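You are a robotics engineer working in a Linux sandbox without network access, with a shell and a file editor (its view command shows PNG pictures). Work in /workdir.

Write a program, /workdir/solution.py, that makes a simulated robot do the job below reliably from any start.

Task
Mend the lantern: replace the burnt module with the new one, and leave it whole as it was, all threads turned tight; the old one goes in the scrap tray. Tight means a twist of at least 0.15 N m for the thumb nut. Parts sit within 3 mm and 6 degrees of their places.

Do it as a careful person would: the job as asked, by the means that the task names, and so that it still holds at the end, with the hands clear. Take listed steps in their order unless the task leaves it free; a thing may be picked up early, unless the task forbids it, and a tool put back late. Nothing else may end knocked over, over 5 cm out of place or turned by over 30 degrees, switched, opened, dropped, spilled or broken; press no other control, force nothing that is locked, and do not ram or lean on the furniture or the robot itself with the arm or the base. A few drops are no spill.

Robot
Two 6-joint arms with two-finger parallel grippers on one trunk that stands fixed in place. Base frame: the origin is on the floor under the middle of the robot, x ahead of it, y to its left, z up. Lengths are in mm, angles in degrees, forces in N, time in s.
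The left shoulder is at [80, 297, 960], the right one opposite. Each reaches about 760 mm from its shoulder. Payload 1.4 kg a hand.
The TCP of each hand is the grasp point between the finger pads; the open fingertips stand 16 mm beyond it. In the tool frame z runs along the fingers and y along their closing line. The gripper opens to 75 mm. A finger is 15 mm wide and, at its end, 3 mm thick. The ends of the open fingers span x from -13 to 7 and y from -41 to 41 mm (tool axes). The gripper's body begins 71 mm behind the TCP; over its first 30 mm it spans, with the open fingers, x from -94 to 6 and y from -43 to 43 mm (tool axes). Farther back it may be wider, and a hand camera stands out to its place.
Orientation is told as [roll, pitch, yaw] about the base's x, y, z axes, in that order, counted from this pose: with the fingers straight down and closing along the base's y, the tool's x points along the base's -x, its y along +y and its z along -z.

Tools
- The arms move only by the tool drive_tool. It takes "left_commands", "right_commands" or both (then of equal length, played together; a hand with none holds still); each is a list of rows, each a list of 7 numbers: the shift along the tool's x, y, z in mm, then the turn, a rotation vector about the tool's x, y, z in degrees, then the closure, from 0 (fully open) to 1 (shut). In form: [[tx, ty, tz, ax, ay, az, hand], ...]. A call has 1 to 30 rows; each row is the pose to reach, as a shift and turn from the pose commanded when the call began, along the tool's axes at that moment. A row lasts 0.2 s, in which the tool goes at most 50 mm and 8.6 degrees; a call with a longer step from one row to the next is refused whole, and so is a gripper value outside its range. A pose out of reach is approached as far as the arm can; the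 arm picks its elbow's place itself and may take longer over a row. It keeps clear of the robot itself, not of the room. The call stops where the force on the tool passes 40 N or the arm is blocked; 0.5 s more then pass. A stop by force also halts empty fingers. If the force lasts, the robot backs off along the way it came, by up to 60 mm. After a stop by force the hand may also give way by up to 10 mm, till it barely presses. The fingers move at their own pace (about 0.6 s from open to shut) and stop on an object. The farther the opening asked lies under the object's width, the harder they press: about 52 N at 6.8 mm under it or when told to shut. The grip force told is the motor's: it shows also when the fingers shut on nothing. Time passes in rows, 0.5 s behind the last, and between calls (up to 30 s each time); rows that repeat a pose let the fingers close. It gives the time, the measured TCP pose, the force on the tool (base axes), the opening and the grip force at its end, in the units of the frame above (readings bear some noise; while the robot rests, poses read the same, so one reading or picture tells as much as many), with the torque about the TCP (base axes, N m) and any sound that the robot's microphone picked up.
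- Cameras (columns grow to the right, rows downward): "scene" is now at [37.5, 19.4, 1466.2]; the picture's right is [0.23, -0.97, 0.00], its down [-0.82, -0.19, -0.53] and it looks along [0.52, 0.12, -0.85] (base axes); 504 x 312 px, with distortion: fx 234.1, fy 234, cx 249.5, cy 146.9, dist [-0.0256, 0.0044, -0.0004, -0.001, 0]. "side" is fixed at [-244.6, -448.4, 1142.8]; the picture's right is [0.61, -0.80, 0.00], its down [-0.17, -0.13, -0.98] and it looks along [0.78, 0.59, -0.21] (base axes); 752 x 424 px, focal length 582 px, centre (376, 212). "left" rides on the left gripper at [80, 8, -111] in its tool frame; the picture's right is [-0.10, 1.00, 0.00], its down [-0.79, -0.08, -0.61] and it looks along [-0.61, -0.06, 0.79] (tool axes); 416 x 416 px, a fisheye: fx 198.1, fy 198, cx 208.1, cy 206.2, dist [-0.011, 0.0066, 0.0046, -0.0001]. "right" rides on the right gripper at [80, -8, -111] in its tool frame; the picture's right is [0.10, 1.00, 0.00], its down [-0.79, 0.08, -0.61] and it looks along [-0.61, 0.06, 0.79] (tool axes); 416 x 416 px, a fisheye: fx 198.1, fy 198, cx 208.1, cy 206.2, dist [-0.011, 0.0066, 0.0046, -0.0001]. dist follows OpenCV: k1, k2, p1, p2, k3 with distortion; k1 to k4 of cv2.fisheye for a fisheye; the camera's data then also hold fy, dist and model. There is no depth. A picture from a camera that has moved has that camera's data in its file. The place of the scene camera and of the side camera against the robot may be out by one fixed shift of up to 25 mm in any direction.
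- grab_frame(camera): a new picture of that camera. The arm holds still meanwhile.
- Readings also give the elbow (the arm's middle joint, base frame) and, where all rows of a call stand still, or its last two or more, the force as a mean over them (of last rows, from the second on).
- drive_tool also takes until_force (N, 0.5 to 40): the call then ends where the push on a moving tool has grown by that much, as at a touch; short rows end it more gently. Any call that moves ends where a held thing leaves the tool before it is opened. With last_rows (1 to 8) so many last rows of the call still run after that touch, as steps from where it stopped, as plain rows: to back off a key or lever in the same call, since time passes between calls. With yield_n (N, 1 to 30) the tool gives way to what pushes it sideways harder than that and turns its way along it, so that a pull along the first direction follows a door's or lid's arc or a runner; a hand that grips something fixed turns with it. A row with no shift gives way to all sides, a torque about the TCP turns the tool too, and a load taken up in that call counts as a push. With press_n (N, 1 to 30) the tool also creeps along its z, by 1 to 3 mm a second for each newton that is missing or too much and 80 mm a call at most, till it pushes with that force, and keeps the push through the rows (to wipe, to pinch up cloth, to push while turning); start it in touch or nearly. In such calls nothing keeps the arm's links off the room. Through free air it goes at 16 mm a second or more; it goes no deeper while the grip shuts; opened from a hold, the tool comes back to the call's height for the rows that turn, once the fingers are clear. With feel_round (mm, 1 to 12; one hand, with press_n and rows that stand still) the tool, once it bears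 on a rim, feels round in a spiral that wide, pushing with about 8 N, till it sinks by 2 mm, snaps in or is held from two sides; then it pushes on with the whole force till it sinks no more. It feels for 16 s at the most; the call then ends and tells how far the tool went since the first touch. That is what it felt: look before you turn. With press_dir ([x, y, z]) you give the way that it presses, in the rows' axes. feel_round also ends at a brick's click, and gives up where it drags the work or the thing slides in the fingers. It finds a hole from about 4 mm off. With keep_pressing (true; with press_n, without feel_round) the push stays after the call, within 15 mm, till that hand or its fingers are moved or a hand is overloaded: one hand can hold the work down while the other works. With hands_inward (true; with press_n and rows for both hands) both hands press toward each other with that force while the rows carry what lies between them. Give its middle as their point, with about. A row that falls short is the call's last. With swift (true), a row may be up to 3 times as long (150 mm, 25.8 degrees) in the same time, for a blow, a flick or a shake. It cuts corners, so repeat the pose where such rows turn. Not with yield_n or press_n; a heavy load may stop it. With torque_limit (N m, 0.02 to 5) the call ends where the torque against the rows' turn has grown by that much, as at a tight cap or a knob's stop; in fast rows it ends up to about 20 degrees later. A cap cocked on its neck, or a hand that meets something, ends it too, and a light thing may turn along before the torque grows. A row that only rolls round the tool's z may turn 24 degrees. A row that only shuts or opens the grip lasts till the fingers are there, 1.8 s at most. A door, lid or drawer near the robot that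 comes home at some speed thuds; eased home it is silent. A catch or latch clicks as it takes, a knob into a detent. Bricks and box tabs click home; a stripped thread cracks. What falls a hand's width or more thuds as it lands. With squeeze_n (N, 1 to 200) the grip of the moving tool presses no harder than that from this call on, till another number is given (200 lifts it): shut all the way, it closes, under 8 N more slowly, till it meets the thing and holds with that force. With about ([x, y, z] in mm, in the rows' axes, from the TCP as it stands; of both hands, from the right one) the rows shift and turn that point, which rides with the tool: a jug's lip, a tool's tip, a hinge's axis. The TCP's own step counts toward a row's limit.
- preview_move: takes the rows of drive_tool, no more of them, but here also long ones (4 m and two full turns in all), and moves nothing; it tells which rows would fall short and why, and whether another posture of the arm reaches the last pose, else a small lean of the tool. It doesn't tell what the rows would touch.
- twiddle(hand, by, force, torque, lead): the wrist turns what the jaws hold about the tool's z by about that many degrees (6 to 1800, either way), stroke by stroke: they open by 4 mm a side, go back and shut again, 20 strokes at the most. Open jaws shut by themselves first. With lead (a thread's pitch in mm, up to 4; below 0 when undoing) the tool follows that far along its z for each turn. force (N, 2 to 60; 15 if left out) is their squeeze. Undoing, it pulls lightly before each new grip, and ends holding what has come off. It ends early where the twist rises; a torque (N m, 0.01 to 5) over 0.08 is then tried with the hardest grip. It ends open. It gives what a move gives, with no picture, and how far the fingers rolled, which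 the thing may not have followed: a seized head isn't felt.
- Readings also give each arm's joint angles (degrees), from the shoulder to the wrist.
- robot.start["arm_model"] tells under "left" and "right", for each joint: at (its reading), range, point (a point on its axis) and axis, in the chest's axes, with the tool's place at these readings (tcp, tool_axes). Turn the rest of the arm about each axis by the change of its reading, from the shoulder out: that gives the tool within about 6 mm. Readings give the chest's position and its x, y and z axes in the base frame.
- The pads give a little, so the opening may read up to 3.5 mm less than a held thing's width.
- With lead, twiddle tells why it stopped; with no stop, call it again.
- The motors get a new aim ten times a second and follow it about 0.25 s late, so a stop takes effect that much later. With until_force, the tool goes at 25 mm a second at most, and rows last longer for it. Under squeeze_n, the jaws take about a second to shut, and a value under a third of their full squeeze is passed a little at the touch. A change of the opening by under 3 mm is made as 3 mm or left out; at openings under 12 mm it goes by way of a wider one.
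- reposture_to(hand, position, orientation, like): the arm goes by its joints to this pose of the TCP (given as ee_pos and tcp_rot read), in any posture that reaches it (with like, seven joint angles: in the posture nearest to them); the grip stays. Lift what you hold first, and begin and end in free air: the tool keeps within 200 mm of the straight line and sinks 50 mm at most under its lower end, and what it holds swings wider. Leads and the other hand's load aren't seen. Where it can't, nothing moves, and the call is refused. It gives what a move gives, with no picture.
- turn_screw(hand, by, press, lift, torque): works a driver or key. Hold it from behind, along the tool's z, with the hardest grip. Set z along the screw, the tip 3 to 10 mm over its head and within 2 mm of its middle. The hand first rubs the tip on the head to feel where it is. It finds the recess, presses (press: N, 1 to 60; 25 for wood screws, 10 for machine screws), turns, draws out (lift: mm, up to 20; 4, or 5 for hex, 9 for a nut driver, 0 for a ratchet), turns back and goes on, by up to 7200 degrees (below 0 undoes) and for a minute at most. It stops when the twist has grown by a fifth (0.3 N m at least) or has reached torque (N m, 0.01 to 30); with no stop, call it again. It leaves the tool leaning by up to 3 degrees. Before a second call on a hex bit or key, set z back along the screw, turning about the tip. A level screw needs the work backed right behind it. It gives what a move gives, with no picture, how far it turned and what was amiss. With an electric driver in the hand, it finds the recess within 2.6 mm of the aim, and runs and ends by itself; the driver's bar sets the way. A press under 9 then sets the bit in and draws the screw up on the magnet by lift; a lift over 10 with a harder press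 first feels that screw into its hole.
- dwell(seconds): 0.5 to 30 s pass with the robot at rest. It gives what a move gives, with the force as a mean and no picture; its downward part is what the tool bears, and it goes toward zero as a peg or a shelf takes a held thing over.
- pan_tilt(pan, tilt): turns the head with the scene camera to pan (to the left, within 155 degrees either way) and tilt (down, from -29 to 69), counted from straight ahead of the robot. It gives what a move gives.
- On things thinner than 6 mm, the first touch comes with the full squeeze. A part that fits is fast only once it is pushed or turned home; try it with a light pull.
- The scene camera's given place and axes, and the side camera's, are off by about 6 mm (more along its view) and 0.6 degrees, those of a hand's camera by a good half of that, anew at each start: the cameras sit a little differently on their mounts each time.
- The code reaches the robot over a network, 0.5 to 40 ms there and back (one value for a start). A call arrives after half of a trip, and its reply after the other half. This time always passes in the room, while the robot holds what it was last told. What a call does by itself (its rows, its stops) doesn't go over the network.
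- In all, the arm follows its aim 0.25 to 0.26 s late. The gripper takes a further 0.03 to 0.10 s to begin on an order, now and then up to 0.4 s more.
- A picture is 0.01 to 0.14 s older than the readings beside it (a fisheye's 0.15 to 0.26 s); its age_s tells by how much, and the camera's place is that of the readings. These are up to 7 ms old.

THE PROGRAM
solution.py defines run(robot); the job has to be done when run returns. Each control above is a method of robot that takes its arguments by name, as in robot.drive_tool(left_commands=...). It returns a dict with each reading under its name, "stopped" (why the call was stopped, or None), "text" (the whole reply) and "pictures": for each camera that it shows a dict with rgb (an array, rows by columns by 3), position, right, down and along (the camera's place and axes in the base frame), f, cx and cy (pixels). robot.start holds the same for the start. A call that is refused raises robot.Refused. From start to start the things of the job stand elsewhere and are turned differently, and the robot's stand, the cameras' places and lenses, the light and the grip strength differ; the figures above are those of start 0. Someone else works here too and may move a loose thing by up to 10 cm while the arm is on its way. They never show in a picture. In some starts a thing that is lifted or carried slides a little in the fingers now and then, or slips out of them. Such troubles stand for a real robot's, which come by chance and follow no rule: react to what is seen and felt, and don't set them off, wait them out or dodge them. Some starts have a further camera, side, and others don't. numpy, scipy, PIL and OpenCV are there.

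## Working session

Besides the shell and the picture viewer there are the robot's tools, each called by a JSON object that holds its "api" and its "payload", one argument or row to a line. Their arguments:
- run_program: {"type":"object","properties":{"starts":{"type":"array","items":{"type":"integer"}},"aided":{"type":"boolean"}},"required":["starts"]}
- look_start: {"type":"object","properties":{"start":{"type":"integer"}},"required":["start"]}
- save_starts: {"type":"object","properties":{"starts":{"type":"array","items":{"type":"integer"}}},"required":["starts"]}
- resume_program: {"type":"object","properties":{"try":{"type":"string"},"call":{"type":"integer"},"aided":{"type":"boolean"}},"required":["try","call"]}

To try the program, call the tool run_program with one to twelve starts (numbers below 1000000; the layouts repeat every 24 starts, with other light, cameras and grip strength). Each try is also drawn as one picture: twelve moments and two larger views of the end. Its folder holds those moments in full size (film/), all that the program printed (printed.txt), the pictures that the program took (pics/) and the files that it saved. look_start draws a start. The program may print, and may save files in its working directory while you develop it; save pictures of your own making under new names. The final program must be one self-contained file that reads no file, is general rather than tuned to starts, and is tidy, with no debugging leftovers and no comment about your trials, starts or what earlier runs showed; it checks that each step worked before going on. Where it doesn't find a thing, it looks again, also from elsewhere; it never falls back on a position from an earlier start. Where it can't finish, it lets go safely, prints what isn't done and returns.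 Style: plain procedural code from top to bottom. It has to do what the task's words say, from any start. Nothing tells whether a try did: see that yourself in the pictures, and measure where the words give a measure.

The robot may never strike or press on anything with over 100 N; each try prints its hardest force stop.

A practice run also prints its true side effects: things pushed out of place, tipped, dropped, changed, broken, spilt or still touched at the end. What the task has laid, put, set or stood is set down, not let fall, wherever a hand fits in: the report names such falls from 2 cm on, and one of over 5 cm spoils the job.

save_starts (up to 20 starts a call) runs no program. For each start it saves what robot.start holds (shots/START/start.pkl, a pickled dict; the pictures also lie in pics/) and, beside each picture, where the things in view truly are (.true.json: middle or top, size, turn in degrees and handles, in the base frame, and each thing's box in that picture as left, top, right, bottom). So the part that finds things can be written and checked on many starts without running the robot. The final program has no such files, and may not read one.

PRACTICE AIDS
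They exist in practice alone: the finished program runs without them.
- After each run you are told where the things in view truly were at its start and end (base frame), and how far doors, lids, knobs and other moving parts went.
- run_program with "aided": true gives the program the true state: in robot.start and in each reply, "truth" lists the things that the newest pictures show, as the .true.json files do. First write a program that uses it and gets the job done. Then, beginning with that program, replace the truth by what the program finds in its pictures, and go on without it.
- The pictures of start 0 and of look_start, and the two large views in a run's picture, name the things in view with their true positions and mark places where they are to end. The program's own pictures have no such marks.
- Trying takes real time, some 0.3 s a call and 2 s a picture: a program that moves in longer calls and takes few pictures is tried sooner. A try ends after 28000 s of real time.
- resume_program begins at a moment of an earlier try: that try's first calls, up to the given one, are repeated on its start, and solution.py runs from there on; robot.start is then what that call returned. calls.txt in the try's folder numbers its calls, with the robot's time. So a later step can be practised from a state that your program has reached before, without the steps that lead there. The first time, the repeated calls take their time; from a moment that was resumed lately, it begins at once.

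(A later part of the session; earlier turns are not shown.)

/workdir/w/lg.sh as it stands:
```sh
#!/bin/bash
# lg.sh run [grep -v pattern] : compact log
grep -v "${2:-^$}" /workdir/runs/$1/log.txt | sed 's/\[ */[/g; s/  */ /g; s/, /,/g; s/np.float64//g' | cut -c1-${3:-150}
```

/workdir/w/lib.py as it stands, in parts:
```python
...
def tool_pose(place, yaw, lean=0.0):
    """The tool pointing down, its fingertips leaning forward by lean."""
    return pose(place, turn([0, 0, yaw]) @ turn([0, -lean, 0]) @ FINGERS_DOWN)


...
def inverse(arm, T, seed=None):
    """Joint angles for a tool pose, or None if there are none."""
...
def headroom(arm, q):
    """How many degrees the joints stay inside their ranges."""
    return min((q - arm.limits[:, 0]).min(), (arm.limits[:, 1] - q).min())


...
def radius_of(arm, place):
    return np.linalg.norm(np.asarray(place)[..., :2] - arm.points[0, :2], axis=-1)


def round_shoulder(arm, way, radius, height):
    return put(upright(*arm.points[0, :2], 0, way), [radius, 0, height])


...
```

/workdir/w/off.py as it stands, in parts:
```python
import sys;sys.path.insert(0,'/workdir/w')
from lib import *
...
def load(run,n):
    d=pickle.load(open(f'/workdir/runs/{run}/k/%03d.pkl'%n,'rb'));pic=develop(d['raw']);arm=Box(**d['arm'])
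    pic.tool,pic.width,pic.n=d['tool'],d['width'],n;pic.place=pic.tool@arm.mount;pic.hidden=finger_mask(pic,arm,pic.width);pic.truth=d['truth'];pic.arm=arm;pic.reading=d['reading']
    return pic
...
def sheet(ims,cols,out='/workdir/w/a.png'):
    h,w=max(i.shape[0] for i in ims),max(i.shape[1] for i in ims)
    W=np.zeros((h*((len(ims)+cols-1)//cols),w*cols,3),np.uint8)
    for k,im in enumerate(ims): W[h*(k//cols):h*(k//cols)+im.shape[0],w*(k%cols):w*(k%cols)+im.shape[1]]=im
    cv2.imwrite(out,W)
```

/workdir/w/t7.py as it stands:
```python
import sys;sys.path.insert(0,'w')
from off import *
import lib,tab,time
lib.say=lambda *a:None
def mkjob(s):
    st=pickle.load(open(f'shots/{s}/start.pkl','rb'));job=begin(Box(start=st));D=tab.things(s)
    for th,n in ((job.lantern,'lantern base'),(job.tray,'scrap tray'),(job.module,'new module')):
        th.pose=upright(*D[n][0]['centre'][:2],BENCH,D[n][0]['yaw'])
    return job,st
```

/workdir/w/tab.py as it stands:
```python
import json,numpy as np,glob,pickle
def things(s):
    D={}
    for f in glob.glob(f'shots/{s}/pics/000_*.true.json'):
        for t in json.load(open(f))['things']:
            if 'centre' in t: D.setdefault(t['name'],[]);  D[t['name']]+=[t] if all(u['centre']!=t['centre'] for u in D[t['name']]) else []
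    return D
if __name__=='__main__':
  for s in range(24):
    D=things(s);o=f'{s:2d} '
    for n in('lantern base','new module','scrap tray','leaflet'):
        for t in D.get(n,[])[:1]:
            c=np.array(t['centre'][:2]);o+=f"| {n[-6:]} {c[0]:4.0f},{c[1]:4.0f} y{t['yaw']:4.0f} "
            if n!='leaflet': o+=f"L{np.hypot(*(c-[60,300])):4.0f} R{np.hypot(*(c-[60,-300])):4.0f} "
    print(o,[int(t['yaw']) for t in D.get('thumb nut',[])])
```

```bash
cd /workdir; for s in 41 42 46; do echo == $s; w/lg.sh 046_start$s '^$' 330 | grep -B7 -A4 "left the tool" | grep -v "^ *SEE\|MOUNT" | cut -c1-300; done
```

```text
== 41
 . 142 t 306.8 8 l [375.6 254.6 864.6] -86.9 F [-0.1,-0.9,2.1] [0.04,0.02,0.02] o 75.0 0.1 
 . 144 t 308.6 3 l [376.1 254.9 864.8] -87.1 F [-1.5,0.5,1.7] [-0.04,0.01,0.01] o 57.4 29.5 
 . 145 t 310.2 5 l [375.6 255.6 875.5] -87.0 F [-0.7,-0.8,-1.8] [0.0,-0.07,0.06] o 57.4 29.9 
 . 146 t 311.5 4 l [374.7 256.2 906.8] -87.0 F [0.3,-0.3,-2.4] [0.0,-0.03,0.03] o 57.4 29.8 
 HELD 147 hood rms 0.18 sup 92 / 156 dx [-0.47 -0.18 0.07 0.04 -0.1 -0.03] at [-0.4 -0.2 20.8] tilt 0.2
 . 148 t 313.7 9 l [500. 279.4 775.1] -72.7 F [1.7,-1.7,0.5] [-0.02,0.06,0.0] o 51.3 0.3 ['stopped in row 9 (left hand): the held thing left the tool; the commanded pose is now the measured one']
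TROUBLE Trouble('the hood slipped out of the fingers') [('remove',1543),('park',1148),('set_down',1134),('travel',818),('check_load',829)]
 NOW n base 378,253,804 -86 t0 f740; module 411,108,760 -164 t0 f740; lector 378,254,811 -86 t0 f803; globe 377,253,818 -86 t0 f786; n hood 487,274,756 -77 t0 f740; mb nut 341,394,747 33 t0 f740; mb nut 427,374,747 12 t0 f740; module 378,253,812 -86 t0 f792; p tray 618,-51,753 149 t0 f740;
 . 149 t 315.0 3 l [499.9 278.8 775.3] -72.7 F [-0.3,-0.2,-0.2] [0.01,-0.01,-0.04] o 71.2 0.0 
 . 150 t 317.2 8 l [498.6 279.3 907.8] -72.8 F [-0.5,0.1,-1.2] [-0.01,-0.03,0.0] o 71.2 0.0 
== 42
 . 291 t 483.2 15 l [299.8 342.1 822.1] 9.7 F [1.1,0.0,1.2] [0.02,0.02,-0.03] o 74.8 0.1 
 . 293 t 485.5 8 l [299.4 345. 794.8] 9.5 F [0.1,-0.7,1.9] [0.03,0.06,0.04] o 74.8 0.0 
 . 295 t 487.7 8 l [300.2 344.1 762.2] 9.5 F [0.3,-1.0,0.4] [0.06,0.04,0.01] o 74.8 0.1 
 . 297 t 489.8 3 l [300. 344.1 762.3] 9.6 F [0.7,-1.7,1.4] [-0.06,0.01,0.03] o 57.2 52.5 
 . 298 t 491.6 5 l [300.4 344. 774.2] 9.5 F [-0.1,0.2,-2.0] [0.01,-0.03,0.01] o 51.9 0.0 ['stopped in row 5 (left hand): the held thing left the tool; the commanded pose is now the measured one']
TROUBLE Trouble('the hood slipped out of the fingers') [('refit',1283),('fetch',1155),('pick_up',1126),('lift',1113),('rise',1065),('check_load',829)]
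 NOW n base 388,205,804 -92 t0 f740; module 388,206,812 88 t0 f792; lector 388,206,811 -92 t0 f803; globe 388,206,818 -91 t0 f786; n hood 296,349,756 10 t0 f740; mb nut 278,149,747 -81 t0 f740; mb nut 435,322,747 9 t0 f740; module 506,46,764 -35 t0 f744; p tray 505,48,753 -142 t0 f740;
 . 299 t 492.9 3 l [300.4 344. 774.1] 9.4 F [0.7,0.2,-0.1] [0.01,-0.01,0.01] o 71.9 0.0 
 . 300 t 495.1 8 l [299.6 344.7 908.6] 9.5 F [1.2,-1.0,-2.8] [-0.01,-0.05,0.03] o 71.9 0.0 
== 46
 . 412 t 631.4 7 l [319.1 479.6 761.8] 37.8 F [-1.2,-1.4,2.9] [0.03,0.03,0.0] o 74.6 0.1 
 . 414 t 633.1 3 l [319.5 479.6 762. ] 37.8 F [0.5,-1.2,1.7] [0.03,0.08,0.01] o 57.0 48.6 
 . 415 t 634.7 5 l [320.5 479.7 772.3] 37.8 F [-0.8,-0.4,-3.0] [-0.01,-0.06,-0.01] o 57.0 48.4 
 . 416 t 635.6 2 l [319.4 478.8 780.1] 37.8 F [0.4,-0.4,-2.4] [0.02,-0.05,0.0] o 57.0 48.8 
 HELD 417 hood rms 0.15 sup 116 / 155 dx [-0.08 0.07 -0.59 -0.08 -0.13 -0.07] at [1.2 0.1 21.4] tilt 0.5
 . 418 t 637.9 20 l [337. 385.6 832.5] -2.4 F [-0.2,-0.3,0.0] [-0.01,0.05,0.0] o 52.2 0.0 ['stopped in row 7 (left hand): the held thing left the tool; the commanded pose is now the measured one']
TROUBLE Trouble('the hood slipped out of the fingers') [('refit',1289),('put_in',1259),('travel',818),('check_load',829)]
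 NOW n base 388,227,804 -82 t0 f740; module 387,227,812 99 t0 f792; lector 388,228,811 -78 t0 f803; globe 387,226,818 -78 t0 f786; n hood 367,395,759 18 t8 f734; mb nut 288,154,747 -55 t0 f740; mb nut 336,349,748 27 t0 f740; module 408,32,764 -37 t0 f744; p tray 397,40,753 96 t0 f740;
 . 419 t 639.3 3 l [336.8 385.8 832.6] -2.4 F [0.5,-0.5,-0.8] [0.0,-0.05,0.01] o 72.0 0.0 
 . 420 t 640.8 5 l [335.1 385. 908.2] -2.3 F [-0.5,0.3,-2.2] [0.04,-0.03,0.0] o 72.0 0.0 
```

```bash
cd /workdir; w/lg.sh 046_start40 '^$' 170 | sed -n '/^STEP 9/,/^TROUBLE/p' | cut -c1-190 | head -50
```

```text
STEP 9 refit ['new module'] t 420.1
 . 216 t 422.6 8 l [684.5 148.3 831.3] -10.3 F [-9.0,1.7,-0.8] [-0.03,-0.06,-0.05] o 35.8 0.0 
 SEE 217 new module rms 0.2 sup 54 / 77 dq [0.68 0. 0.16 0.1 -0.1 0.11] dW [9.47 8.07 -0.17] -> [696.3 155.1] -10.1
DRAWN IN [-5.85 1.33 -0. ] [696.28 155.13 813. ]
 . 218 t 425.0 9 l [672.4 159.2 760.8] -8.2 F [-33.4,8.4,-1.0] [-0.01,0.0,0.01] o 35.8 0.0 
 SEE 219 new module rms 0.4 sup 12 / 79 dq [-0.02 0.17 0.1 0.01 0.09 0.01] dW [0.49 -0.27 0.05] -> [696.7 154.8] -7.8
 . 220 t 426.1 3 l [672.6 159.4 760.9] -8.2 F [-32.7,8.2,-0.2] [0.0,-0.04,0.07] o 35.8 0.1 
DRAWN IN [-5.85 1.34 -0. ] [672.56 159.39 807. ]
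DRAWN IN [-5.85 1.34 0. ] [672.56 159.39 807. ]
 . 221 t 427.5 4 l [663. 159.9 797.6] -8.2 F [9.8,-2.2,-0.9] [0.04,0.08,-0.03] o 35.8 0.1 
TROUBLE Trouble('the new module is out of reach') [('refit',1283),('fetch',1161)]
```

```bash
cd /workdir; w/lg.sh 046_start45 'DROOP' 170 | sed -n '/^STEP 2 /,/^STEP 3/p' | cut -c1-150 | grep -v "^ \.\|MOUNT"; echo; w/lg.sh 046_start44 'DROOP' 170 | sed -n '/^STEP 2 /,/^STEP 3/p;/^STEP 17/,$p' | sed 's/dq.*dW/dW/; s/ F .*] o/ o/' | cut -c1-130 | grep -v "MOUNT"
```

```text
STEP 2 bring_near [] t 44.2
 SEE 18 lantern rms 0.22 sup 166 / 310 dq [0.94 -1.18 -0.51 -0.36 1.59 -3.4 ] dW [4.94 -2.35 1.84] -> [484.4 -51.4] 155.2
 SEE 20 lantern rms 0.28 sup 156 / 336 dq [-0.04 0.07 -0.07 -0.18 0.31 0.17] dW [-0.14 0.1 0.57] -> [484.4 -51.5] 155.8
 SEE 22 lantern rms 0.28 sup 173 / 368 dq [-0.07 0.17 -0.22 0.18 -0.1 -0.03] dW [0.09 -0.36 0.09] -> [484.5 -51.1] 155.9
 SEE 24 lantern rms 0.26 sup 174 / 366 dq [-0.01 0.05 -0.06 0.06 0.02 0. ] dW [0.15 -0.11 0.02] -> [484.4 -51. ] 155.9
 SEE 33 lantern rms 0.27 sup 197 / 321 dq [-0.53 -0.42 0.15 -0.63 -1.5 -2.37] dW [-6.1 -7.27 -1.81] -> [383.1 239.8] 95.8
 SEARCH lantern [(0.46,array([387.,247.]),0.03)]
 SEE 37 lantern rms 0.27 sup 146 / 245 dq [0.04 0.17 0.52 0.8 -0.39 -2.19] dW [-11.22 7.74 -2.35] -> [381.8 234.8] 97.6
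 NOW n base 378,239,804 -83 t0 f740; module 345,85,760 165 t0 f740; lector 378,239,811 -83 t0 f803; globe 378,239,818 -83 t0 f786; n hood 378,239,860 
STATE s2 after call 37
STEP 3 remove ['thumb nut'] t 81.6

STEP 2 bring_near [] t 46.7
 . 17 t 50.8 17 l [542.9 211.3 925.7] 44.0 o 74.9 0.0 
 SEE 18 lantern rms 1.04 sup 11 / 281 dW [3.95 -2.62 -1.83] -> [552.7 215.1] 42.1
 SEARCH lantern [(0.59,array([529.,242.]),0.04)]
 SEE 18 lantern rms 0.19 sup 182 / 298 dW [-0.34 -2.85 0.84] -> [528.4 238.8] 0.8
 . 19 t 55.9 7 l [526.3 239.3 926.4] 1.0 o 74.9 0.1 
 SEE 20 lantern rms 0.19 sup 165 / 291 dW [1.48 -0.31 0.37] -> [529.9 238.5] 1.2
 . 21 t 57.9 7 l [526.4 238.1 897.9] 1.5 o 74.9 0.1 
 SEE 22 lantern rms 0.19 sup 185 / 321 dW [0.14 0.14 0.07] -> [530. 238.7] 1.3
 . 23 t 60.2 8 l [528.2 239.7 867.6] 1.4 o 74.9 0.0 
 SEE 24 lantern rms 0.21 sup 214 / 368 dW [-0.15 0.03 0.05] -> [529.9 238.7] 1.3
 . 25 t 62.2 7 l [527.3 238.7 864.7] 1.3 o 74.9 0.0 
 SEE 26 lantern rms 0.2 sup 214 / 371 dW [0.07 -0.14 -0.02] -> [529.9 238.5] 1.3
 . 27 t 63.7 3 l [527.9 238.8 863.8] 1.1 o 57.2 49.7 
 . 28 t 65.0 4 l [528.8 238.6 864.1] 1.1 o 57.2 50.0 
 . 29 t 66.4 4 l [528.1 238.2 875.7] 1.0 o 57.2 49.9 
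 . 30 t 69.5 13 l [359.1 159.2 877.2] 64.9 o 57.2 50.1 
 . 31 t 71.1 5 l [359.1 157.6 864.6] 64.9 o 57.2 50.8 
 . 32 t 72.4 4 l [359.9 159.1 864.4] 65.4 o 57.2 49.9 
 . 33 t 73.8 3 l [357. 160.2 859.4] 64.9 o 74.9 0.1 
 . 34 t 75.1 4 l [356.7 161.4 915. ] 64.8 o 74.9 0.1 
 SEE 35 lantern rms 0.18 sup 190 / 306 dW [-0.13 2.99 0.02] -> [358.8 162.1] 65.6
 . 36 t 78.3 13 l [217.4 488.2 1019.4] 50.1 o 74.9 0.1 
 . 37 t 85.0 30 r [341.2 136.1 944.2] 57.2 o 74.9 0.0 
 SEARCH lantern [(0.47,array([329.,166.]),0.03)]
 SEE 38 lantern rms 0.18 sup 179 / 274 dW [-10.76 -1.78 -4.55] -> [326.8 155.2] 65.4
 NOW n base 335,157,804 -115 t0 f740; module 376,-39,760 169 t0 f740; lector 334,156,811 -118 t0 f803; globe 335,157,818 -115 t0 f
STATE s2 after call 38
STEP 3 remove ['thumb nut'] t 85.0
STEP 17 put_back [] t 922.5
 . 574 t 926.7 18 l [357.6 162.1 925. ] -115.6 o 74.9 0.1 
 SEE 575 lantern rms 0.24 sup 186 / 299 dW [-2.77 -1.42 -0.76] -> [357.8 163. ] -116.3
 . 576 t 928.7 7 l [358.6 164.6 898.2] -116.1 o 74.9 0.1 
 SEE 577 lantern rms 0.23 sup 203 / 323 dW [0.86 0.86 0.1 ] -> [358.2 161.8] -116.2
 . 578 t 930.9 8 l [359.1 163.5 866.5] -116.4 o 74.9 0.0 
 SEE 579 lantern rms 0.26 sup 213 / 368 dW [0.62 0.06 0.05] -> [358. 161.3] -116.1
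 . 580 t 932.5 3 l [359. 164.3 866. ] -116.1 o 56.9 49.8 
 . 581 t 933.9 4 l [358.9 164.5 866.3] -116.1 o 56.9 49.7 
 . 582 t 935.2 4 l [358.6 164.9 879.7] -116.0 o 56.9 50.1 
 . 583 t 939.4 18 l [526.3 239.6 883.4] 1.2 o 56.9 50.0 
 . 584 t 941.1 6 l [526.7 239.1 868.8] 1.4 o 56.9 49.7 
 . 585 t 942.5 4 l [526.5 239.2 868. ] 1.3 o 56.9 49.8 
 . 586 t 943.8 3 l [528. 239.2 868. ] 1.3 o 74.9 0.1 
 . 587 t 945.1 4 l [524.8 240.9 902.2] 1.4 o 74.9 0.0 
 SEE 588 lantern rms 0.17 sup 181 / 319 dW [0.9 1.02 -0.32] -> [531.3 240.4] 1.0
 NOW n base 507,221,804 -179 t0 f740; module 508,221,812 1 t0 f792; lector 508,221,811 -179 t0 f803; globe 508,221,818 -179 t0 f78
STATE s17 after call 588
 . 589 t 946.4 3 l [525.6 240. 899.8] 0.9 o 74.9 0.0 
 . 590 t 947.3 2 l [524.3 240.5 907.5] 1.0 o 74.9 0.1 
 . 591 t 950.9 15 l [219. 490.4 1018.8] 50.4 o 74.9 0.1 
DONE 950.9 []
```

```bash
cd /workdir; cat > w/t11.py <<'E'
import sys;sys.path.insert(0,'w')
from t7 import *
job,st=mkjob(16);arm=job.arms[0]
print(arm.limits.T, arm.points, arm.home[:3,3])
for lean in (0,20,30,40,50,60):
  for z in (774,834,900):
    last=None
    for r in range(200,800,5):
        T=tool_pose(round_shoulder(arm,-13,r,z),-13,lean)
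        q=inverse(arm,T)
        if q is not None and headroom(arm,q)>3:
            if last is None: first=(r,q.round())
            last=(r,q.round())
    print(lean,z,first,last)
import tab
for s in range(24):
    D=tab.things(s);print(s,*[(n[:5],[int(radius_of(a,D[n][0]['centre'])) for a in job.arms]) for n in ('lantern base','new module','scrap tray')])
E
python3 w/t11.py;  w/lg.sh 046_start40 '^$' 170 | sed -n '/^TROUBLE/,$p' | cut -c1-150 | head -30
```

```text
[[-148.  -88.    2.  -88.    2. -118.]
 [ 173.  118.  175.   88.  178.  118.]] [[  60.1  299.8  919.2]
 [  79.9  297.2  960.1]
 [  89.1  296.  1223.9]
 [ 338.2  263.2 1245.9]
 [ 377.8  258.  1172.2]
 [ 338.9  263.4 1136.6]] [ 295.9  264.4 1005.3]
0 774 (200, array([ 13.,  16., 141.,  24.,  90.,   0.])) (485, array([13., 77., 28., 75., 90.,  0.]))
0 834 (200, array([ 13.,   4., 136.,  40.,  90.,   0.])) (475, array([13., 70., 28., 82., 90.,  0.]))
0 900 (200, array([ 13.,  -3., 126.,  57.,  90.,   0.])) (445, array([13., 56., 40., 84., 90.,  0.]))
20 774 (200, array([ 13.,  -0., 160.,   0.,  90.,   0.])) (570, array([13., 77., 28., 55., 90.,  0.]))
20 834 (200, array([ 13., -16., 153.,  23.,  90.,   0.])) (560, array([13., 70., 28., 62., 90.,  0.]))
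20 900 (200, array([ 13., -24., 141.,  42.,  90.,   0.])) (540, array([13., 62., 28., 70., 90.,  0.]))
30 774 (200, array([ 13.,  -6., 170., -14.,  90.,   0.])) (615, array([13., 81., 22., 47., 90.,  0.]))
30 834 (200, array([ 13., -26., 162.,  14.,  90.,   0.])) (605, array([13., 73., 25., 52., 90.,  0.]))
30 900 (200, array([ 13., -35., 149.,  35.,  90.,   0.])) (585, array([13., 64., 28., 58., 90.,  0.]))
40 774 (240, array([ 13.,   3., 171., -34.,  90.,   0.])) (655, array([13., 83., 22., 35., 90.,  0.]))
40 834 (200, array([ 13., -38., 171.,   7.,  90.,   0.])) (645, array([13., 73., 29., 38., 90.,  0.]))
40 900 (200, array([ 13., -46., 157.,  29.,  90.,   0.])) (630, array([13., 66., 28., 46., 90.,  0.]))
50 774 (275, array([ 13.,  16., 172., -58.,  90.,   0.])) (690, array([13., 85., 24., 21., 90.,  0.]))
50 834 (255, array([ 13., -20., 171., -21.,  90.,   0.])) (685, array([13., 77., 26., 27., 90.,  0.]))
50 900 (200, array([ 13., -60., 165.,  25.,  90.,   0.])) (675, array([13., 73., 20., 37., 90.,  0.]))
60 774 (305, array([ 13.,  34., 171., -84.,  90.,   0.])) (720, array([13., 89., 22.,  9., 90.,  0.]))
60 834 (300, array([ 13.,  -1., 172., -51.,  90.,   0.])) (720, array([13., 83., 22., 16., 90.,  0.]))
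60 900 (200, array([ 13., -76., 172.,  24.,  90.,   0.])) (710, array([13., 73., 26., 21., 90.,  0.]))
0 ('lante', [375, 647]) ('new m', [517, 670]) ('scrap', [563, 575])
1 ('lante', [434, 567]) ('new m', [544, 393]) ('scrap', [653, 473])
2 ('lante', [447, 697]) ('new m', [445, 460]) ('scrap', [554, 583])
3 ('lante', [468, 705]) ('new m', [444, 832]) ('scrap', [257, 544])
4 ('lante', [379, 530]) ('new m', [498, 584]) ('scrap', [463, 378])
5 ('lante', [494, 552]) ('new m', [525, 752]) ('scrap', [727, 569])
6 ('lante', [506, 567]) ('new m', [428, 701]) ('scrap', [653, 473])
7 ('lante', [355, 585]) ('new m', [597, 845]) ('scrap', [604, 641])
8 ('lante', [479, 321]) ('new m', [471, 705]) ('scrap', [540, 586])
9 ('lante', [418, 551]) ('new m', [512, 482]) ('scrap', [625, 554])
10 ('lante', [543, 456]) ('new m', [514, 712]) ('scrap', [666, 600])
11 ('lante', [446, 667]) ('new m', [481, 448]) ('scrap', [653, 473])
12 ('lante', [528, 447]) ('new m', [534, 708]) ('scrap', [641, 596])
13 ('lante', [488, 580]) ('new m', [314, 565]) ('scrap', [548, 465])
14 ('lante', [468, 523]) ('new m', [486, 747]) ('scrap', [727, 569])
15 ('lante', [414, 507]) ('new m', [434, 806]) ('scrap', [597, 577])
16 ('lante', [477, 644]) ('new m', [654, 779]) ('scrap', [631, 602])
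17 ('lante', [496, 485]) ('new m', [399, 538]) ('scrap', [659, 611])
18 ('lante', [333, 648]) ('new m', [404, 480]) ('scrap', [511, 564])
19 ('lante', [420, 709]) ('new m', [563, 797]) ('scrap', [504, 603])
20 ('lante', [476, 691]) ('new m', [463, 409]) ('scrap', [539, 593])
21 ('lante', [550, 490]) ('new m', [356, 479]) ('scrap', [690, 461])
22 ('lante', [335, 614]) ('new m', [399, 811]) ('scrap', [425, 478])
23 ('lante', [451, 402]) ('new m', [662, 238]) ('scrap', [658, 346])
TROUBLE Trouble('the new module is out of reach') [('refit',1283),('fetch',1161)]
 NOW n base 425,160,804 -112 t0 f740; module 698,151,760 -97 t0 f740; lector 411,495,748 101 t0 f740; globe 511,260,772 -6 t0 f740; n hood 470,375,756
 . 222 t 429.7 3 l [663.1 159.9 801.1] -8.2 F [-2.2,0.9,-1.1] [0.01,-0.02,-0.01] o 56.0 0.1 
DRAWN IN [-5.84 1.36 -0. ] [663.13 159.89 837.41]
DRAWN IN [-5.84 1.36 -0. ] [663.13 159.89 855.56]
DRAWN IN [-11.69 2.72 -0. ] [663.13 159.89 873.71]
DRAWN IN [-17.53 4.07 -0. ] [663.13 159.89 891.85]
DRAWN IN [-23.38 5.43 -0. ] [663.13 159.89 910. ]
DRAWN IN [-23.38 5.43 0. ] [663.13 159.89 910. ]
 . 223 t 431.7 7 l [639.4 164.9 916.4] -8.3 F [-3.8,0.9,-1.7] [0.02,-0.04,0.01] o 56.0 0.0 
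TROUBLE Trouble('the new module is out of reach') [('refit',1283),('fetch',1161)]
 NOW n base 425,160,804 -112 t0 f740; module 698,151,760 -97 t0 f740; lector 411,495,748 101 t0 f740; globe 511,260,772 -6 t0 f740; n hood 470,375,756
 . 224 t 434.5 3 l [638.5 165.3 914.7] -8.3 F [-3.2,0.5,-1.7] [-0.01,-0.01,-0.01] o 74.8 0.0 
 . 225 t 435.4 2 l [637.9 166. 915.8] -8.2 F [-0.1,0.1,0.0] [-0.03,-0.01,0.02] o 74.8 0.1 
TROUBLE Trouble('the new module is out of reach') [('refit',1283),('fetch',1161)]
 NOW n base 425,160,804 -112 t0 f740; module 698,151,760 -97 t0 f740; lector 411,495,748 101 t0 f740; globe 511,260,772 -6 t0 f740; n hood 470,375,756
 . 226 t 437.7 3 l [638.1 166.1 915.8] -8.2 F [-2.5,0.3,-1.0] [-0.02,0.01,0.01] o 74.8 0.1 
 . 227 t 438.7 2 l [638.2 166.4 915.9] -8.2 F [-0.3,0.0,-0.7] [-0.01,-0.06,-0.01] o 74.8 0.1 
TROUBLE Trouble('the new module is out of reach') [('refit',1283),('fetch',1161)]
 NOW n base 425,160,804 -112 t0 f740; module 698,151,760 -97 t0 f740; lector 411,495,748 101 t0 f740; globe 511,260,772 -6 t0 f740; n hood 470,375,756
 . 228 t 440.9 3 l [638.2 166.4 916. ] -8.2 F [-1.0,-1.0,-0.8] [0.01,-0.01,0.01] o 74.8 0.0 
 . 229 t 441.8 2 l [638.4 166.5 916. ] -8.2 F [-2.0,-0.1,-1.2] [0.02,-0.06,0.05] o 74.8 0.0 
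 . 230 t 446.7 22 l [214.5 483.6 1021. ] 49.7 F [0.1,0.6,-0.1] [0.04,-0.04,0.01] o 74.8 0.0 
FAIL 446.7 ['the new module is not in its place','the reflector is not in its place','the globe is not in its place','the hood is not in its place','t
```

```bash
cd /workdir; w/lg.sh 046_start47 'DROOP' 420 | sed -n '/FREE/,/^STEP 4/p' | sed 's/dq.*dW/dW/; s/ F .*] o / o /' | cut -c1-260 | grep -v "REL" | awk '!/^ \./ || /out of reach/ || NR<12' | head -60; w/lg.sh 046_start47 | grep "MOUNT\|HELD" | head -30
```

```text
 FREE? 14.7
 . 78 t 174.2 5 r [379.2 -110.6 908.8] 137.0 o 22.8 51.5 
 . 79 t 175.1 2 r [379.5 -110.7 908.5] 137.0 o 22.8 51.2 
 HELD 80 thumb nut rms 0.17 sup 19 / 41 dx [-0.69 0.03 -0.55 -0. -0.32 -0. ] at [-4.4 0. 20.7] tilt 1.3
 . 81 t 177.2 7 r [258.4 -144.6 773.9] 108.7 o 22.8 51.4 
 . 82 t 178.8 5 r [256.6 -147.3 760. ] 108.4 o 22.8 51.4 
 . 83 t 180.5 3 r [255.9 -147.1 760.2] 108.4 o 43.7 0.0 
 . 84 t 181.6 3 r [256.3 -147.8 794.5] 108.4 o 43.7 0.1 
 SEE 85 thumb nut rms 0.26 sup 5 / 34 dW [-0.59 -0.03 0. ] -> [255. -144.4] 83.0
 SEARCH thumb nut [(0.92,array([255.,-144.]),0.03),(0.26,array([139.,-111.]),0.04)]
 SEE 85 thumb nut rms 0.26 sup 5 / 34 dW [-0.88 -0.11 0.01] -> [254.8 -144.9] 83.0
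 SEE 85 thumb nut rms 0.51 sup 4 / 25 dW [0.45 -2.17 -0.27] -> [141.4 -110.6] 82.7
 SEARCH thumb nut [(0.68,array([253.,-147.]),0.03),(0.52,array([903.,184.]),0.04),(0.27,array([803.,84.]),0.05),(0.25,array([166.,-360.]),0.03),(0.24,array([166.,-272.]),0.03),(0.24,array([840.,-191.]),0.11)]
 SEARCH thumb nut [(0.8,array([257.,-143.]),0.02)]
 SEE 90 thumb nut rms 0.41 sup 11 / 30 dW [-0.37 -2.76 -1.55] -> [256.3 -145.9] -1.6
 SEARCH thumb nut [(0.27,array([775.,76.]),0.04)]
 SEE 93 thumb nut rms 0.95 sup 4 / 24 dW [2.84 -2.66 3.52] -> [777.5 73.2] 3.5
 SEARCH thumb nut [(0.49,array([903.,178.]),0.01),(0.42,array([253.,-153.]),0.03),(0.27,array([859.,-222.]),0.09),(0.27,array([797.,85.]),0.05)]
 SEARCH thumb nut [(0.88,array([257.,-144.]),0.02)]
 SEE 98 thumb nut rms 0.55 sup 8 / 29 dW [2.97 2.18 -0.65] -> [260.2 -142.3] -0.6
 SEARCH thumb nut []
 SEARCH thumb nut [(0.72,array([253.,-147.]),0.03),(0.49,array([910.,191.]),0.0),(0.3,array([172.,-384.]),0.02),(0.29,array([172.,-297.]),0.02),(0.28,array([803.,97.]),0.05),(0.28,array([172.,-147.]),0.02),(0.28,array([172.,-97.]),0.02),(0.25,array([853.,-203.
 SEARCH thumb nut [(0.85,array([257.,-145.]),0.02)]
 SEE 105 thumb nut rms 0.51 sup 10 / 30 dW [0.18 -1.13 -0.21] -> [257.1 -146.2] -0.2
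 SEARCH thumb nut [(0.23,array([164.,-238.]),0.0)]
 SEE 108 thumb nut rms 0.68 sup 3 / 30 dW [2.02 -2.23 -1.77] -> [165.7 -240. ] -1.8
 SEARCH thumb nut [(0.33,array([429.,0.]),0.0),(0.33,array([353.,73.]),0.0),(0.3,array([869.,130.]),0.0),(0.27,array([745.,79.]),0.06),(0.22,array([780.,52.]),0.04)]
DRAWN IN [-14.38 10.83 -0. ] [436.81 16.53 901. ]
DRAWN IN [-13.96 11.36 -0. ] [428.66 0.36 901. ]
DRAWN IN [-13.96 11.36 0. ] [428.66 0.36 901. ]
DRAWN IN [-13.96 11.36 -0. ] [428.66 0.36 901. ]
DRAWN IN [-9.31 7.57 -0. ] [428.66 0.36 882. ]
DRAWN IN [-4.65 3.79 -0. ] [428.66 0.36 863. ]
 SEARCH thumb nut [(0.24,array([282.,49.]),0.04)]
 SEE 113 thumb nut rms 1.04 sup 2 / 35 dW [2.91 0.18 -6.46] -> [284.7 48.9] -6.5
DRAWN IN [-18.61 15.15 -0. ] [426.59 1.72 901.13]
DRAWN IN [-18.61 15.15 -0. ] [426.59 1.72 901.13]
 SEARCH thumb nut []
 SEARCH thumb nut [(0.28,array([772.,85.]),0.04)]
 SEE 117 thumb nut rms 0.94 sup 6 / 24 dW [8.78 -4.64 -1.37] -> [780.4 80.3] -1.4
 SEARCH thumb nut [(0.33,array([139.,-119.]),0.01),(0.31,array([135.,-90.]),0.0),(0.25,array([218.,-148.]),0.0)]
 . 121 t 260.0 16 r [206.4 -111.6 850.4] 51.2 o 74.6 0.1 ["right hand out of reach,approached as far as the arm can: row 13 (row 13: the arm would meet the robot's body; short by 12.0 mm and 3.0 degrees)"]
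TROUBLE Trouble('the arm was stopped on its way') [('remove',1543),('park',1149),('in_sight',1093),('locate',1000),('inspect',984),('travel',820)]
 NOW n base 355,-65,804 -67 t0 f740; module 298,-318,760 -138 t0 f740; lector 356,-64,811 -68 t0 f803; globe 355,-65,818 -67 t0 f786; n hood 355,-65,860 -68 t0 f844; mb nut 337,-21,863 -67 t0 f856; mb nut 252,-149,747 104 t0 f740; module 355,-64,812 -67 t0 f79
 NOW n base 355,-65,804 -67 t0 f740; module 298,-318,760 -138 t0 f740; lector 356,-64,811 -68 t0 f803; globe 355,-65,818 -67 t0 f786; n hood 355,-65,860 -68 t0 f844; mb nut 337,-21,863 -67 t0 f856; mb nut 252,-149,747 104 t0 f740; module 355,-64,812 -67 t0 f79
STATE s3 after call 124
STEP 4 remove ['thumb nut'] t 263.3
 FREE? 12.74
 HELD 171 thumb nut rms 0.14 sup 7 / 40 dx [-0.87 -0.04 -0.44 0.01 -0.22 0. ] at [-3. -0. 22.2] tilt 0.8
TROUBLE Trouble('the thumb nut is not seen between the fingers') [('remove',1541),('unscrew',1501),('lift',1116)]
 NOW n base 342,-64,804 -55 t0 f740; module 298,-318,760 -138 t0 f740; lector 342,-63,811 -55 t0 f803; globe 341,-64,818 -55 t0 f786; n hood 342,-64,860 -55 t0 f844; mb nut 312,-28,893 128 t1 f885; mb nut 252,-149,747 104 t0 f740; module 342,-63,812 -55 t0 f79
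 SEE 178 thumb nut rms 0.21 sup 26 / 35 dW [-0.23 -0.8 0.83] -> [277.7 -161.3] -67.0
 NOW n base 342,-64,804 -55 t0 f740; module 298,-318,760 -138 t0 f740; lector 342,-63,811 -55 t0 f803; globe 341,-64,818 -55 t0 f786; n hood 342,-64,860 -55 t0 f844; mb nut 276,-162,747 -62 t0 f740; mb nut 252,-149,747 104 t0 f740; module 342,-63,812 -55 t0 f7
STATE s4 after call 180
STEP 5 remove ['hood'] t 373.8
 SEE 182 lantern rms 0.34 sup 97 / 266 dW [-2.4 0.21 1.61] -> [347.5 -66.2] 123.9
 SEE 184 lantern rms 0.31 sup 100 / 283 dW [0.17 -0.74 0.19] -> [348. -65.7] 124.0
 SEE 186 lantern rms 0.29 sup 116 / 315 dW [1.24 0.12 -0.69] -> [347.2 -64.7] 123.4
 SEE 188 lantern rms 0.22 sup 122 / 318 dW [0.18 0.19 -0. ] -> [347. -64.7] 123.4
 HELD 192 hood rms 0.15 sup 49 / 149 dx [0.21 0.07 -0.33 -0.03 0.04 -0.1 ] at [1.4 0.1 20.8] tilt 0.3
 MOUNT right [2.98 -0.53 0.46 -0.07 0. 0.03] 53.74 0.13
 MOUNT right [5.93 0.48 -4.71 -0.07 0.03 0. ] 96.92 0.12
 MOUNT left [-1.14 3.21 1.75 -0.34 -0.03 0.11] 93.76 0.11
 HELD 80 thumb nut rms 0.17 sup 19 / 41 dx [-0.69 0.03 -0.55 -0. -0.32 -0. ] at [-4.4 0. 20.7] tilt 1.3
 HELD 171 thumb nut rms 0.14 sup 7 / 40 dx [-0.87 -0.04 -0.44 0.01 -0.22 0. ] at [-3. -0. 22.2] tilt 0.8
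 HELD 192 hood rms 0.15 sup 49 / 149 dx [0.21 0.07 -0.33 -0.03 0.04 -0.1 ] at [1.4 0.1 20.8] tilt 0.3
 HELD 211 globe rms 0.34 sup 32 / 154 dx [1.06 -0.07 1.62 0.12 1.98 -0.01] at [3.2 -0.2 55.6] tilt 2.2
 HELD 228 reflector rms 0.42 sup 23 / 67 dx [-1.69 -0.08 1.46 0.01 2.1 -0. ] at [-1. -0.1 19.6] tilt 2.2
 HELD 243 burnt module rms 0.0 sup 0 / 59 dx [0. 0. 0. 0. 0. 0.] at [9.8 0. 29.7] tilt 20.1
 HELD 261 burnt module rms 0.29 sup 41 / 61 dx [0.26 -0.09 -1.66 0.04 -0.38 -0. ] at [-0.3 -0.1 30.2] tilt 0.8
 HELD 282 new module rms 0.23 sup 48 / 88 dx [0.68 0. -0.85 -0.01 -0.43 -0.01] at [11.4 0. 30.6] tilt 19.4
 HELD 284 new module rms 0.23 sup 47 / 88 dx [0.15 0.07 -0.56 -0.01 0.3 -0.02] at [11.7 0.1 30. ] tilt 19.7
 HELD 286 new module rms 0.22 sup 49 / 88 dx [0.03 0.09 0.43 0.01 -0.38 -0.01] at [11.5 0.2 30.5] tilt 19.3
 HELD 288 new module rms 0.23 sup 49 / 88 dx [-0.01 0.05 0.01 0. -0.02 -0.01] at [11.5 0.2 30.5] tilt 19.3
 HELD 290 new module rms 0.24 sup 49 / 88 dx [-0.02 -0.02 0. 0.02 -0.02 -0.02] at [11.5 0.2 30.5] tilt 19.3
 HELD 292 new module rms 0.3 sup 48 / 88 dx [-0.07 -0.02 -0.03 0.03 -0.03 -0.02] at [11.4 0.1 30.5] tilt 19.3
 HELD 305 reflector rms 0.13 sup 37 / 68 dx [0.49 -0.11 -0.31 0.05 0.17 0. ] at [-0.7 -0.1 18.1] tilt 0.2
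 HELD 307 reflector rms 0.39 sup 24 / 67 dx [-0.72 0.03 1.44 0.02 2.03 -0. ] at [-0.8 -0.1 19.6] tilt 2.2
 HELD 309 reflector rms 0.36 sup 25 / 67 dx [-0.22 -0.04 0.32 0.02 0.1 0. ] at [-1. -0.2 19.9] tilt 2.3
 HELD 311 reflector rms 0.36 sup 25 / 67 dx [-0. -0.02 0.01 0.03 -0. -0. ] at [-1. -0.2 19.9] tilt 2.3
 HELD 313 reflector rms 0.38 sup 26 / 67 dx [0. -0.02 0.02 0.04 0. -0. ] at [-1. -0.2 19.9] tilt 2.3
 HELD 315 reflector rms 0.38 sup 25 / 67 dx [-0. 0. 0. 0.04 -0.01 -0. ] at [-1. -0.2 19.9] tilt 2.3
 HELD 317 reflector rms 0.49 sup 20 / 67 dx [-0.03 -0.05 -0.08 0.06 -0.08 -0. ] at [-1. -0.3 19.8] tilt 2.3
 HELD 330 globe rms 0.23 sup 57 / 158 dx [-0.43 -0.32 0.06 -0. -0.69 0.01] at [-2.8 -0.3 52. ] tilt 1.1
 HELD 332 globe rms 0.39 sup 33 / 154 dx [0.22 -0.12 1.55 -0.29 2.72 0.01] at [0.9 0.1 53.5] tilt 2.4
 HELD 334 globe rms 0.19 sup 24 / 157 dx [0.25 -0.34 0.05 -0.04 0.83 0.01] at [-0.8 -0.3 52. ] tilt 0.5
 HELD 336 globe rms 0.35 sup 19 / 157 dx [-0.03 -0.3 -0.03 -0.07 0.03 0.01] at [-1.8 -0.2 51.9] tilt 0.4
 HELD 338 globe rms 0.4 sup 21 / 157 dx [-0.14 -0.24 -0.06 -0.14 -0.06 0.01] at [-2. -0.1 51.9] tilt 0.4
 HELD 340 globe rms 0.53 sup 21 / 158 dx [-0.12 0.02 -0.04 -0.36 -0.32 -0.01] at [-2.2 0.3 51.9] tilt 0.7
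 HELD 353 hood rms 0.29 sup 88 / 149 dx [0.13 -0.12 -0.89 0.18 0.9 0.03] at [0.4 -0.2 19.2] tilt 1.1
```

```bash
cd /workdir; cat > w/vm.py <<'E'
import sys;sys.path.insert(0,'/workdir/w')
from off import *
run=sys.argv[1];ims=[];ms=[]
for n in sys.argv[2:]:
    pic=load(run,int(n));box=np.s_[60:290,100:320]
    im=cv2.resize(np.ascontiguousarray(pic.raw[box][...,::-1]),None,fx=1.6,fy=1.6,interpolation=cv2.INTER_CUBIC);cv2.putText(im,n,(3,14),0,.5,(0,255,255));ims.append(im)
    m=np.dstack([pic.dark,pic.green,pic.orange])[box];ms.append(cv2.resize((m*255).astype(np.uint8),None,fx=1.6,fy=1.6))
    g=pic.rgb[20:120,150:260].reshape(-1,3);print(n,'level',pic.level,'bench',np.median(g,0))
sheet(ims+ms,len(ims))
E
python3 w/vm.py 046_start47 85 171 243 182
```

```text
85 level 97.83361 bench [ 70.8  117.97  91.94]
171 level 129.32907 bench [ 79.36 116.33  87.93]
243 level 115.69122 bench [ 71.72 101.13  73.6 ]
182 level 120.73886 bench [67.99 99.32 76.99]
```

View /workdir/w/a.png

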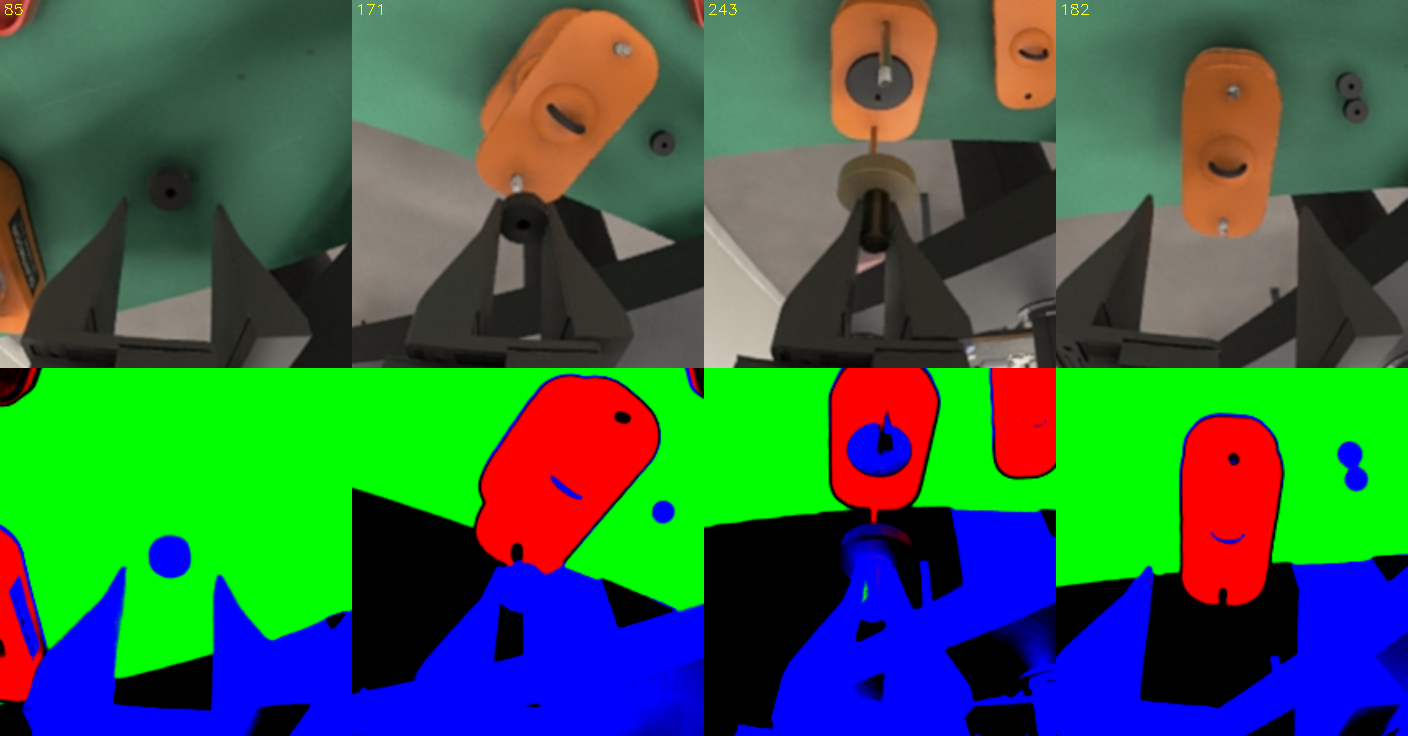

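```bash
cd /workdir; cat w/t9.py; python3 w/t9.py 046_start46 046_start43 046_start38 046_start57 2>&1 | cut -c1-200 | head -90
```

```text
import re,sys,numpy as np
for run in sys.argv[1:]:
    L=open(f'runs/{run}/log.txt').read();S=L[L.index('STEP 9 '):L.index('STATE s9 ')]
    by=re.findall(r'n base (\d+),(-?\d+),\d+ (-?\d+)',L[:L.index('STEP 9 ')])[-1];out=[];F=None
    for l in S.split('\n'):
        if l.startswith('  . '): F=re.search(r'F \[(.*?)\]',l)[1].split(',')[2]
        m=re.search(r'PART in L \[(.*?)\] yaw (\S+)',l)
        if m: p=np.array(m[1].split(),float)
        m=re.search(r'NOW +module (\d+),(-?\d+),\d+ (-?\d+) t(\d+) f(\d+)',l)
        if m and p[2]<62:
            e=(int(m[3])-int(by[2])+90)%180-90
            if abs(e)<45: out.append('(%.1f,%.1f y%d z%.1f/%d F%d)'%(p[0],p[1],e,p[2],int(m[5])-740,float(F)))
            else: out.append('x%.1f'%p[2])
    print(run,' '.join(out))
046_start46 (0.4,0.6 y7 z60.4/60 F6) (0.1,-0.1 y7 z59.9/59 F5) (0.0,0.3 y11 z60.3/60 F6) (-0.7,-0.1 y4 z59.0/59 F4) x60.1 x60.1 x60.1 x60.1 (-0.1,-1.4 y11 z60.0/59 F4) (0.0,0.5 y14 z60.5/60 F5) (-0.5,
046_start43 x61.6 x61.5 x61.6 x61.3 (-0.0,0.3 y2 z57.3/56 F1) (-0.1,0.1 y2 z53.0/52 F3)
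046_start38 x60.2 x60.3 x60.4 x60.3 (0.4,-0.5 y0 z56.2/55 F0) (0.2,-0.4 y0 z52.6/52 F8)
046_start57 x60.7 x60.8 x60.4 x60.3 (0.2,-0.1 y2 z55.3/55 F1) (0.3,-0.1 y2 z52.4/52 F4)
```

```bash
cd /workdir; python3 w/t9.py 046_start46 | cut -c180-900;  w/lg.sh 046_start46 'DROOP' 420 | sed -n '/^STEP 9/,/PART in/p' | sed 's/dq.*dW/dW/; s/ F .*] o / o /' | cut -c1-160; grep -A1 -m2 "PART in" <(sed -n '/^STEP 9/,$p' runs/046_start46/log.txt)
```

```text
4 z60.5/60 F5) (-0.5,0.7 y7 z60.2/60 F4) (0.1,-0.5 y18 z60.4/60 F5) (0.3,-0.2 y4 z58.8/58 F4) x60.0 x60.1 x60.1 x60.1 x60.0 (-0.5,0.4 y11 z60.7/60 F7) (0.0,-1.7 y11 z60.1/59 F5) (1.1,2.1 y14 z60.7/60 F6) (-1.4,-1.7 y7 z60.7/60 F7) x60.1 x60.1 x60.1 x60.1 (1.0,-1.2 y11 z60.1/59 F4) (-1.4,1.1 y14 z61.0/60 F4) (-0.3,-1.4 y7 z60.2/59 F5) (1.5,1.1 y18 z60.8/60 F5) (-2.0,-0.3 y3 z60.7/60 F6) x60.2 x60.1 x60.2 x60.0 x60.2 (1.2,-0.2 y2 z55.9/53 F1) (1.1,0.0 y2 z54.4/52 F5)
STEP 9 refit ['new module'] t 368.4
 . 199 t 371.8 14 l [421.8 420.8 826.8] 16.0 o 35.8 0.1 
 SEE 200 new module rms 0.29 sup 56 / 74 dW [3.04 0.64 0.17] -> [430.3 423.2] 16.6
 . 201 t 373.8 7 l [430.4 422.9 804. ] 16.5 o 35.8 0.0 
 SEE 202 new module rms 0.27 sup 63 / 82 dW [-0.88 0. -0.36] -> [429.5 422.9] 16.3
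 . 203 t 376.0 8 l [428.3 422.2 773.7] 16.5 o 35.8 0.0 
 SEE 204 new module rms 0.3 sup 68 / 91 dW [0.22 -0.12 -0.97] -> [429.7 422.8] 15.4
 . 205 t 377.9 7 l [430. 422.9 772.8] 15.7 o 35.8 0.1 
 SEE 206 new module rms 0.32 sup 66 / 91 dW [0.21 0.22 -1.12] -> [429.9 423.1] 14.6
 . 207 t 379.5 3 l [430.5 422.3 772.8] 15.6 o 12.5 49.8 
 . 208 t 381.1 5 l [428.1 421.1 782.5] 15.5 o 12.5 50.3 
 . 209 t 382.0 2 l [427.2 420.1 793.3] 15.4 o 12.5 50.1 
 HELD 210 new module rms 0.2 sup 50 / 93 dx [0.18 -0.09 -1.27 0.02 1.38 -0.02] at [12.5 -0.1 29.2] tilt 21.3
 . 211 t 386.0 17 l [377.9 234.7 918. ] -81.8 o 12.5 49.7 
 HELD 212 new module rms 0.16 sup 47 / 93 dx [0.31 0. -0.72 -0. 0.7 -0. ] at [13.2 -0.1 28.3] tilt 22.0
 SEE 212 lantern rms 0.19 sup 150 / 211 dW [-0.95 3.22 0.36] -> [374.6 233.5] 99.2
 PART in L [4. -4.48 146.4 ] yaw 179.93 tilt [-0.92 0.19]
     PART in L [  4.    -4.48 146.4 ] yaw 179.93 tilt [-0.92  0.19]
      NOW module 390,232,905 103 t1 f885;
--
     PART in L [ 0.48  2.52 85.  ] yaw -179.44 tilt [-0.25 -0.26]
      NOW module 385,227,844 104 t2 f823;
```

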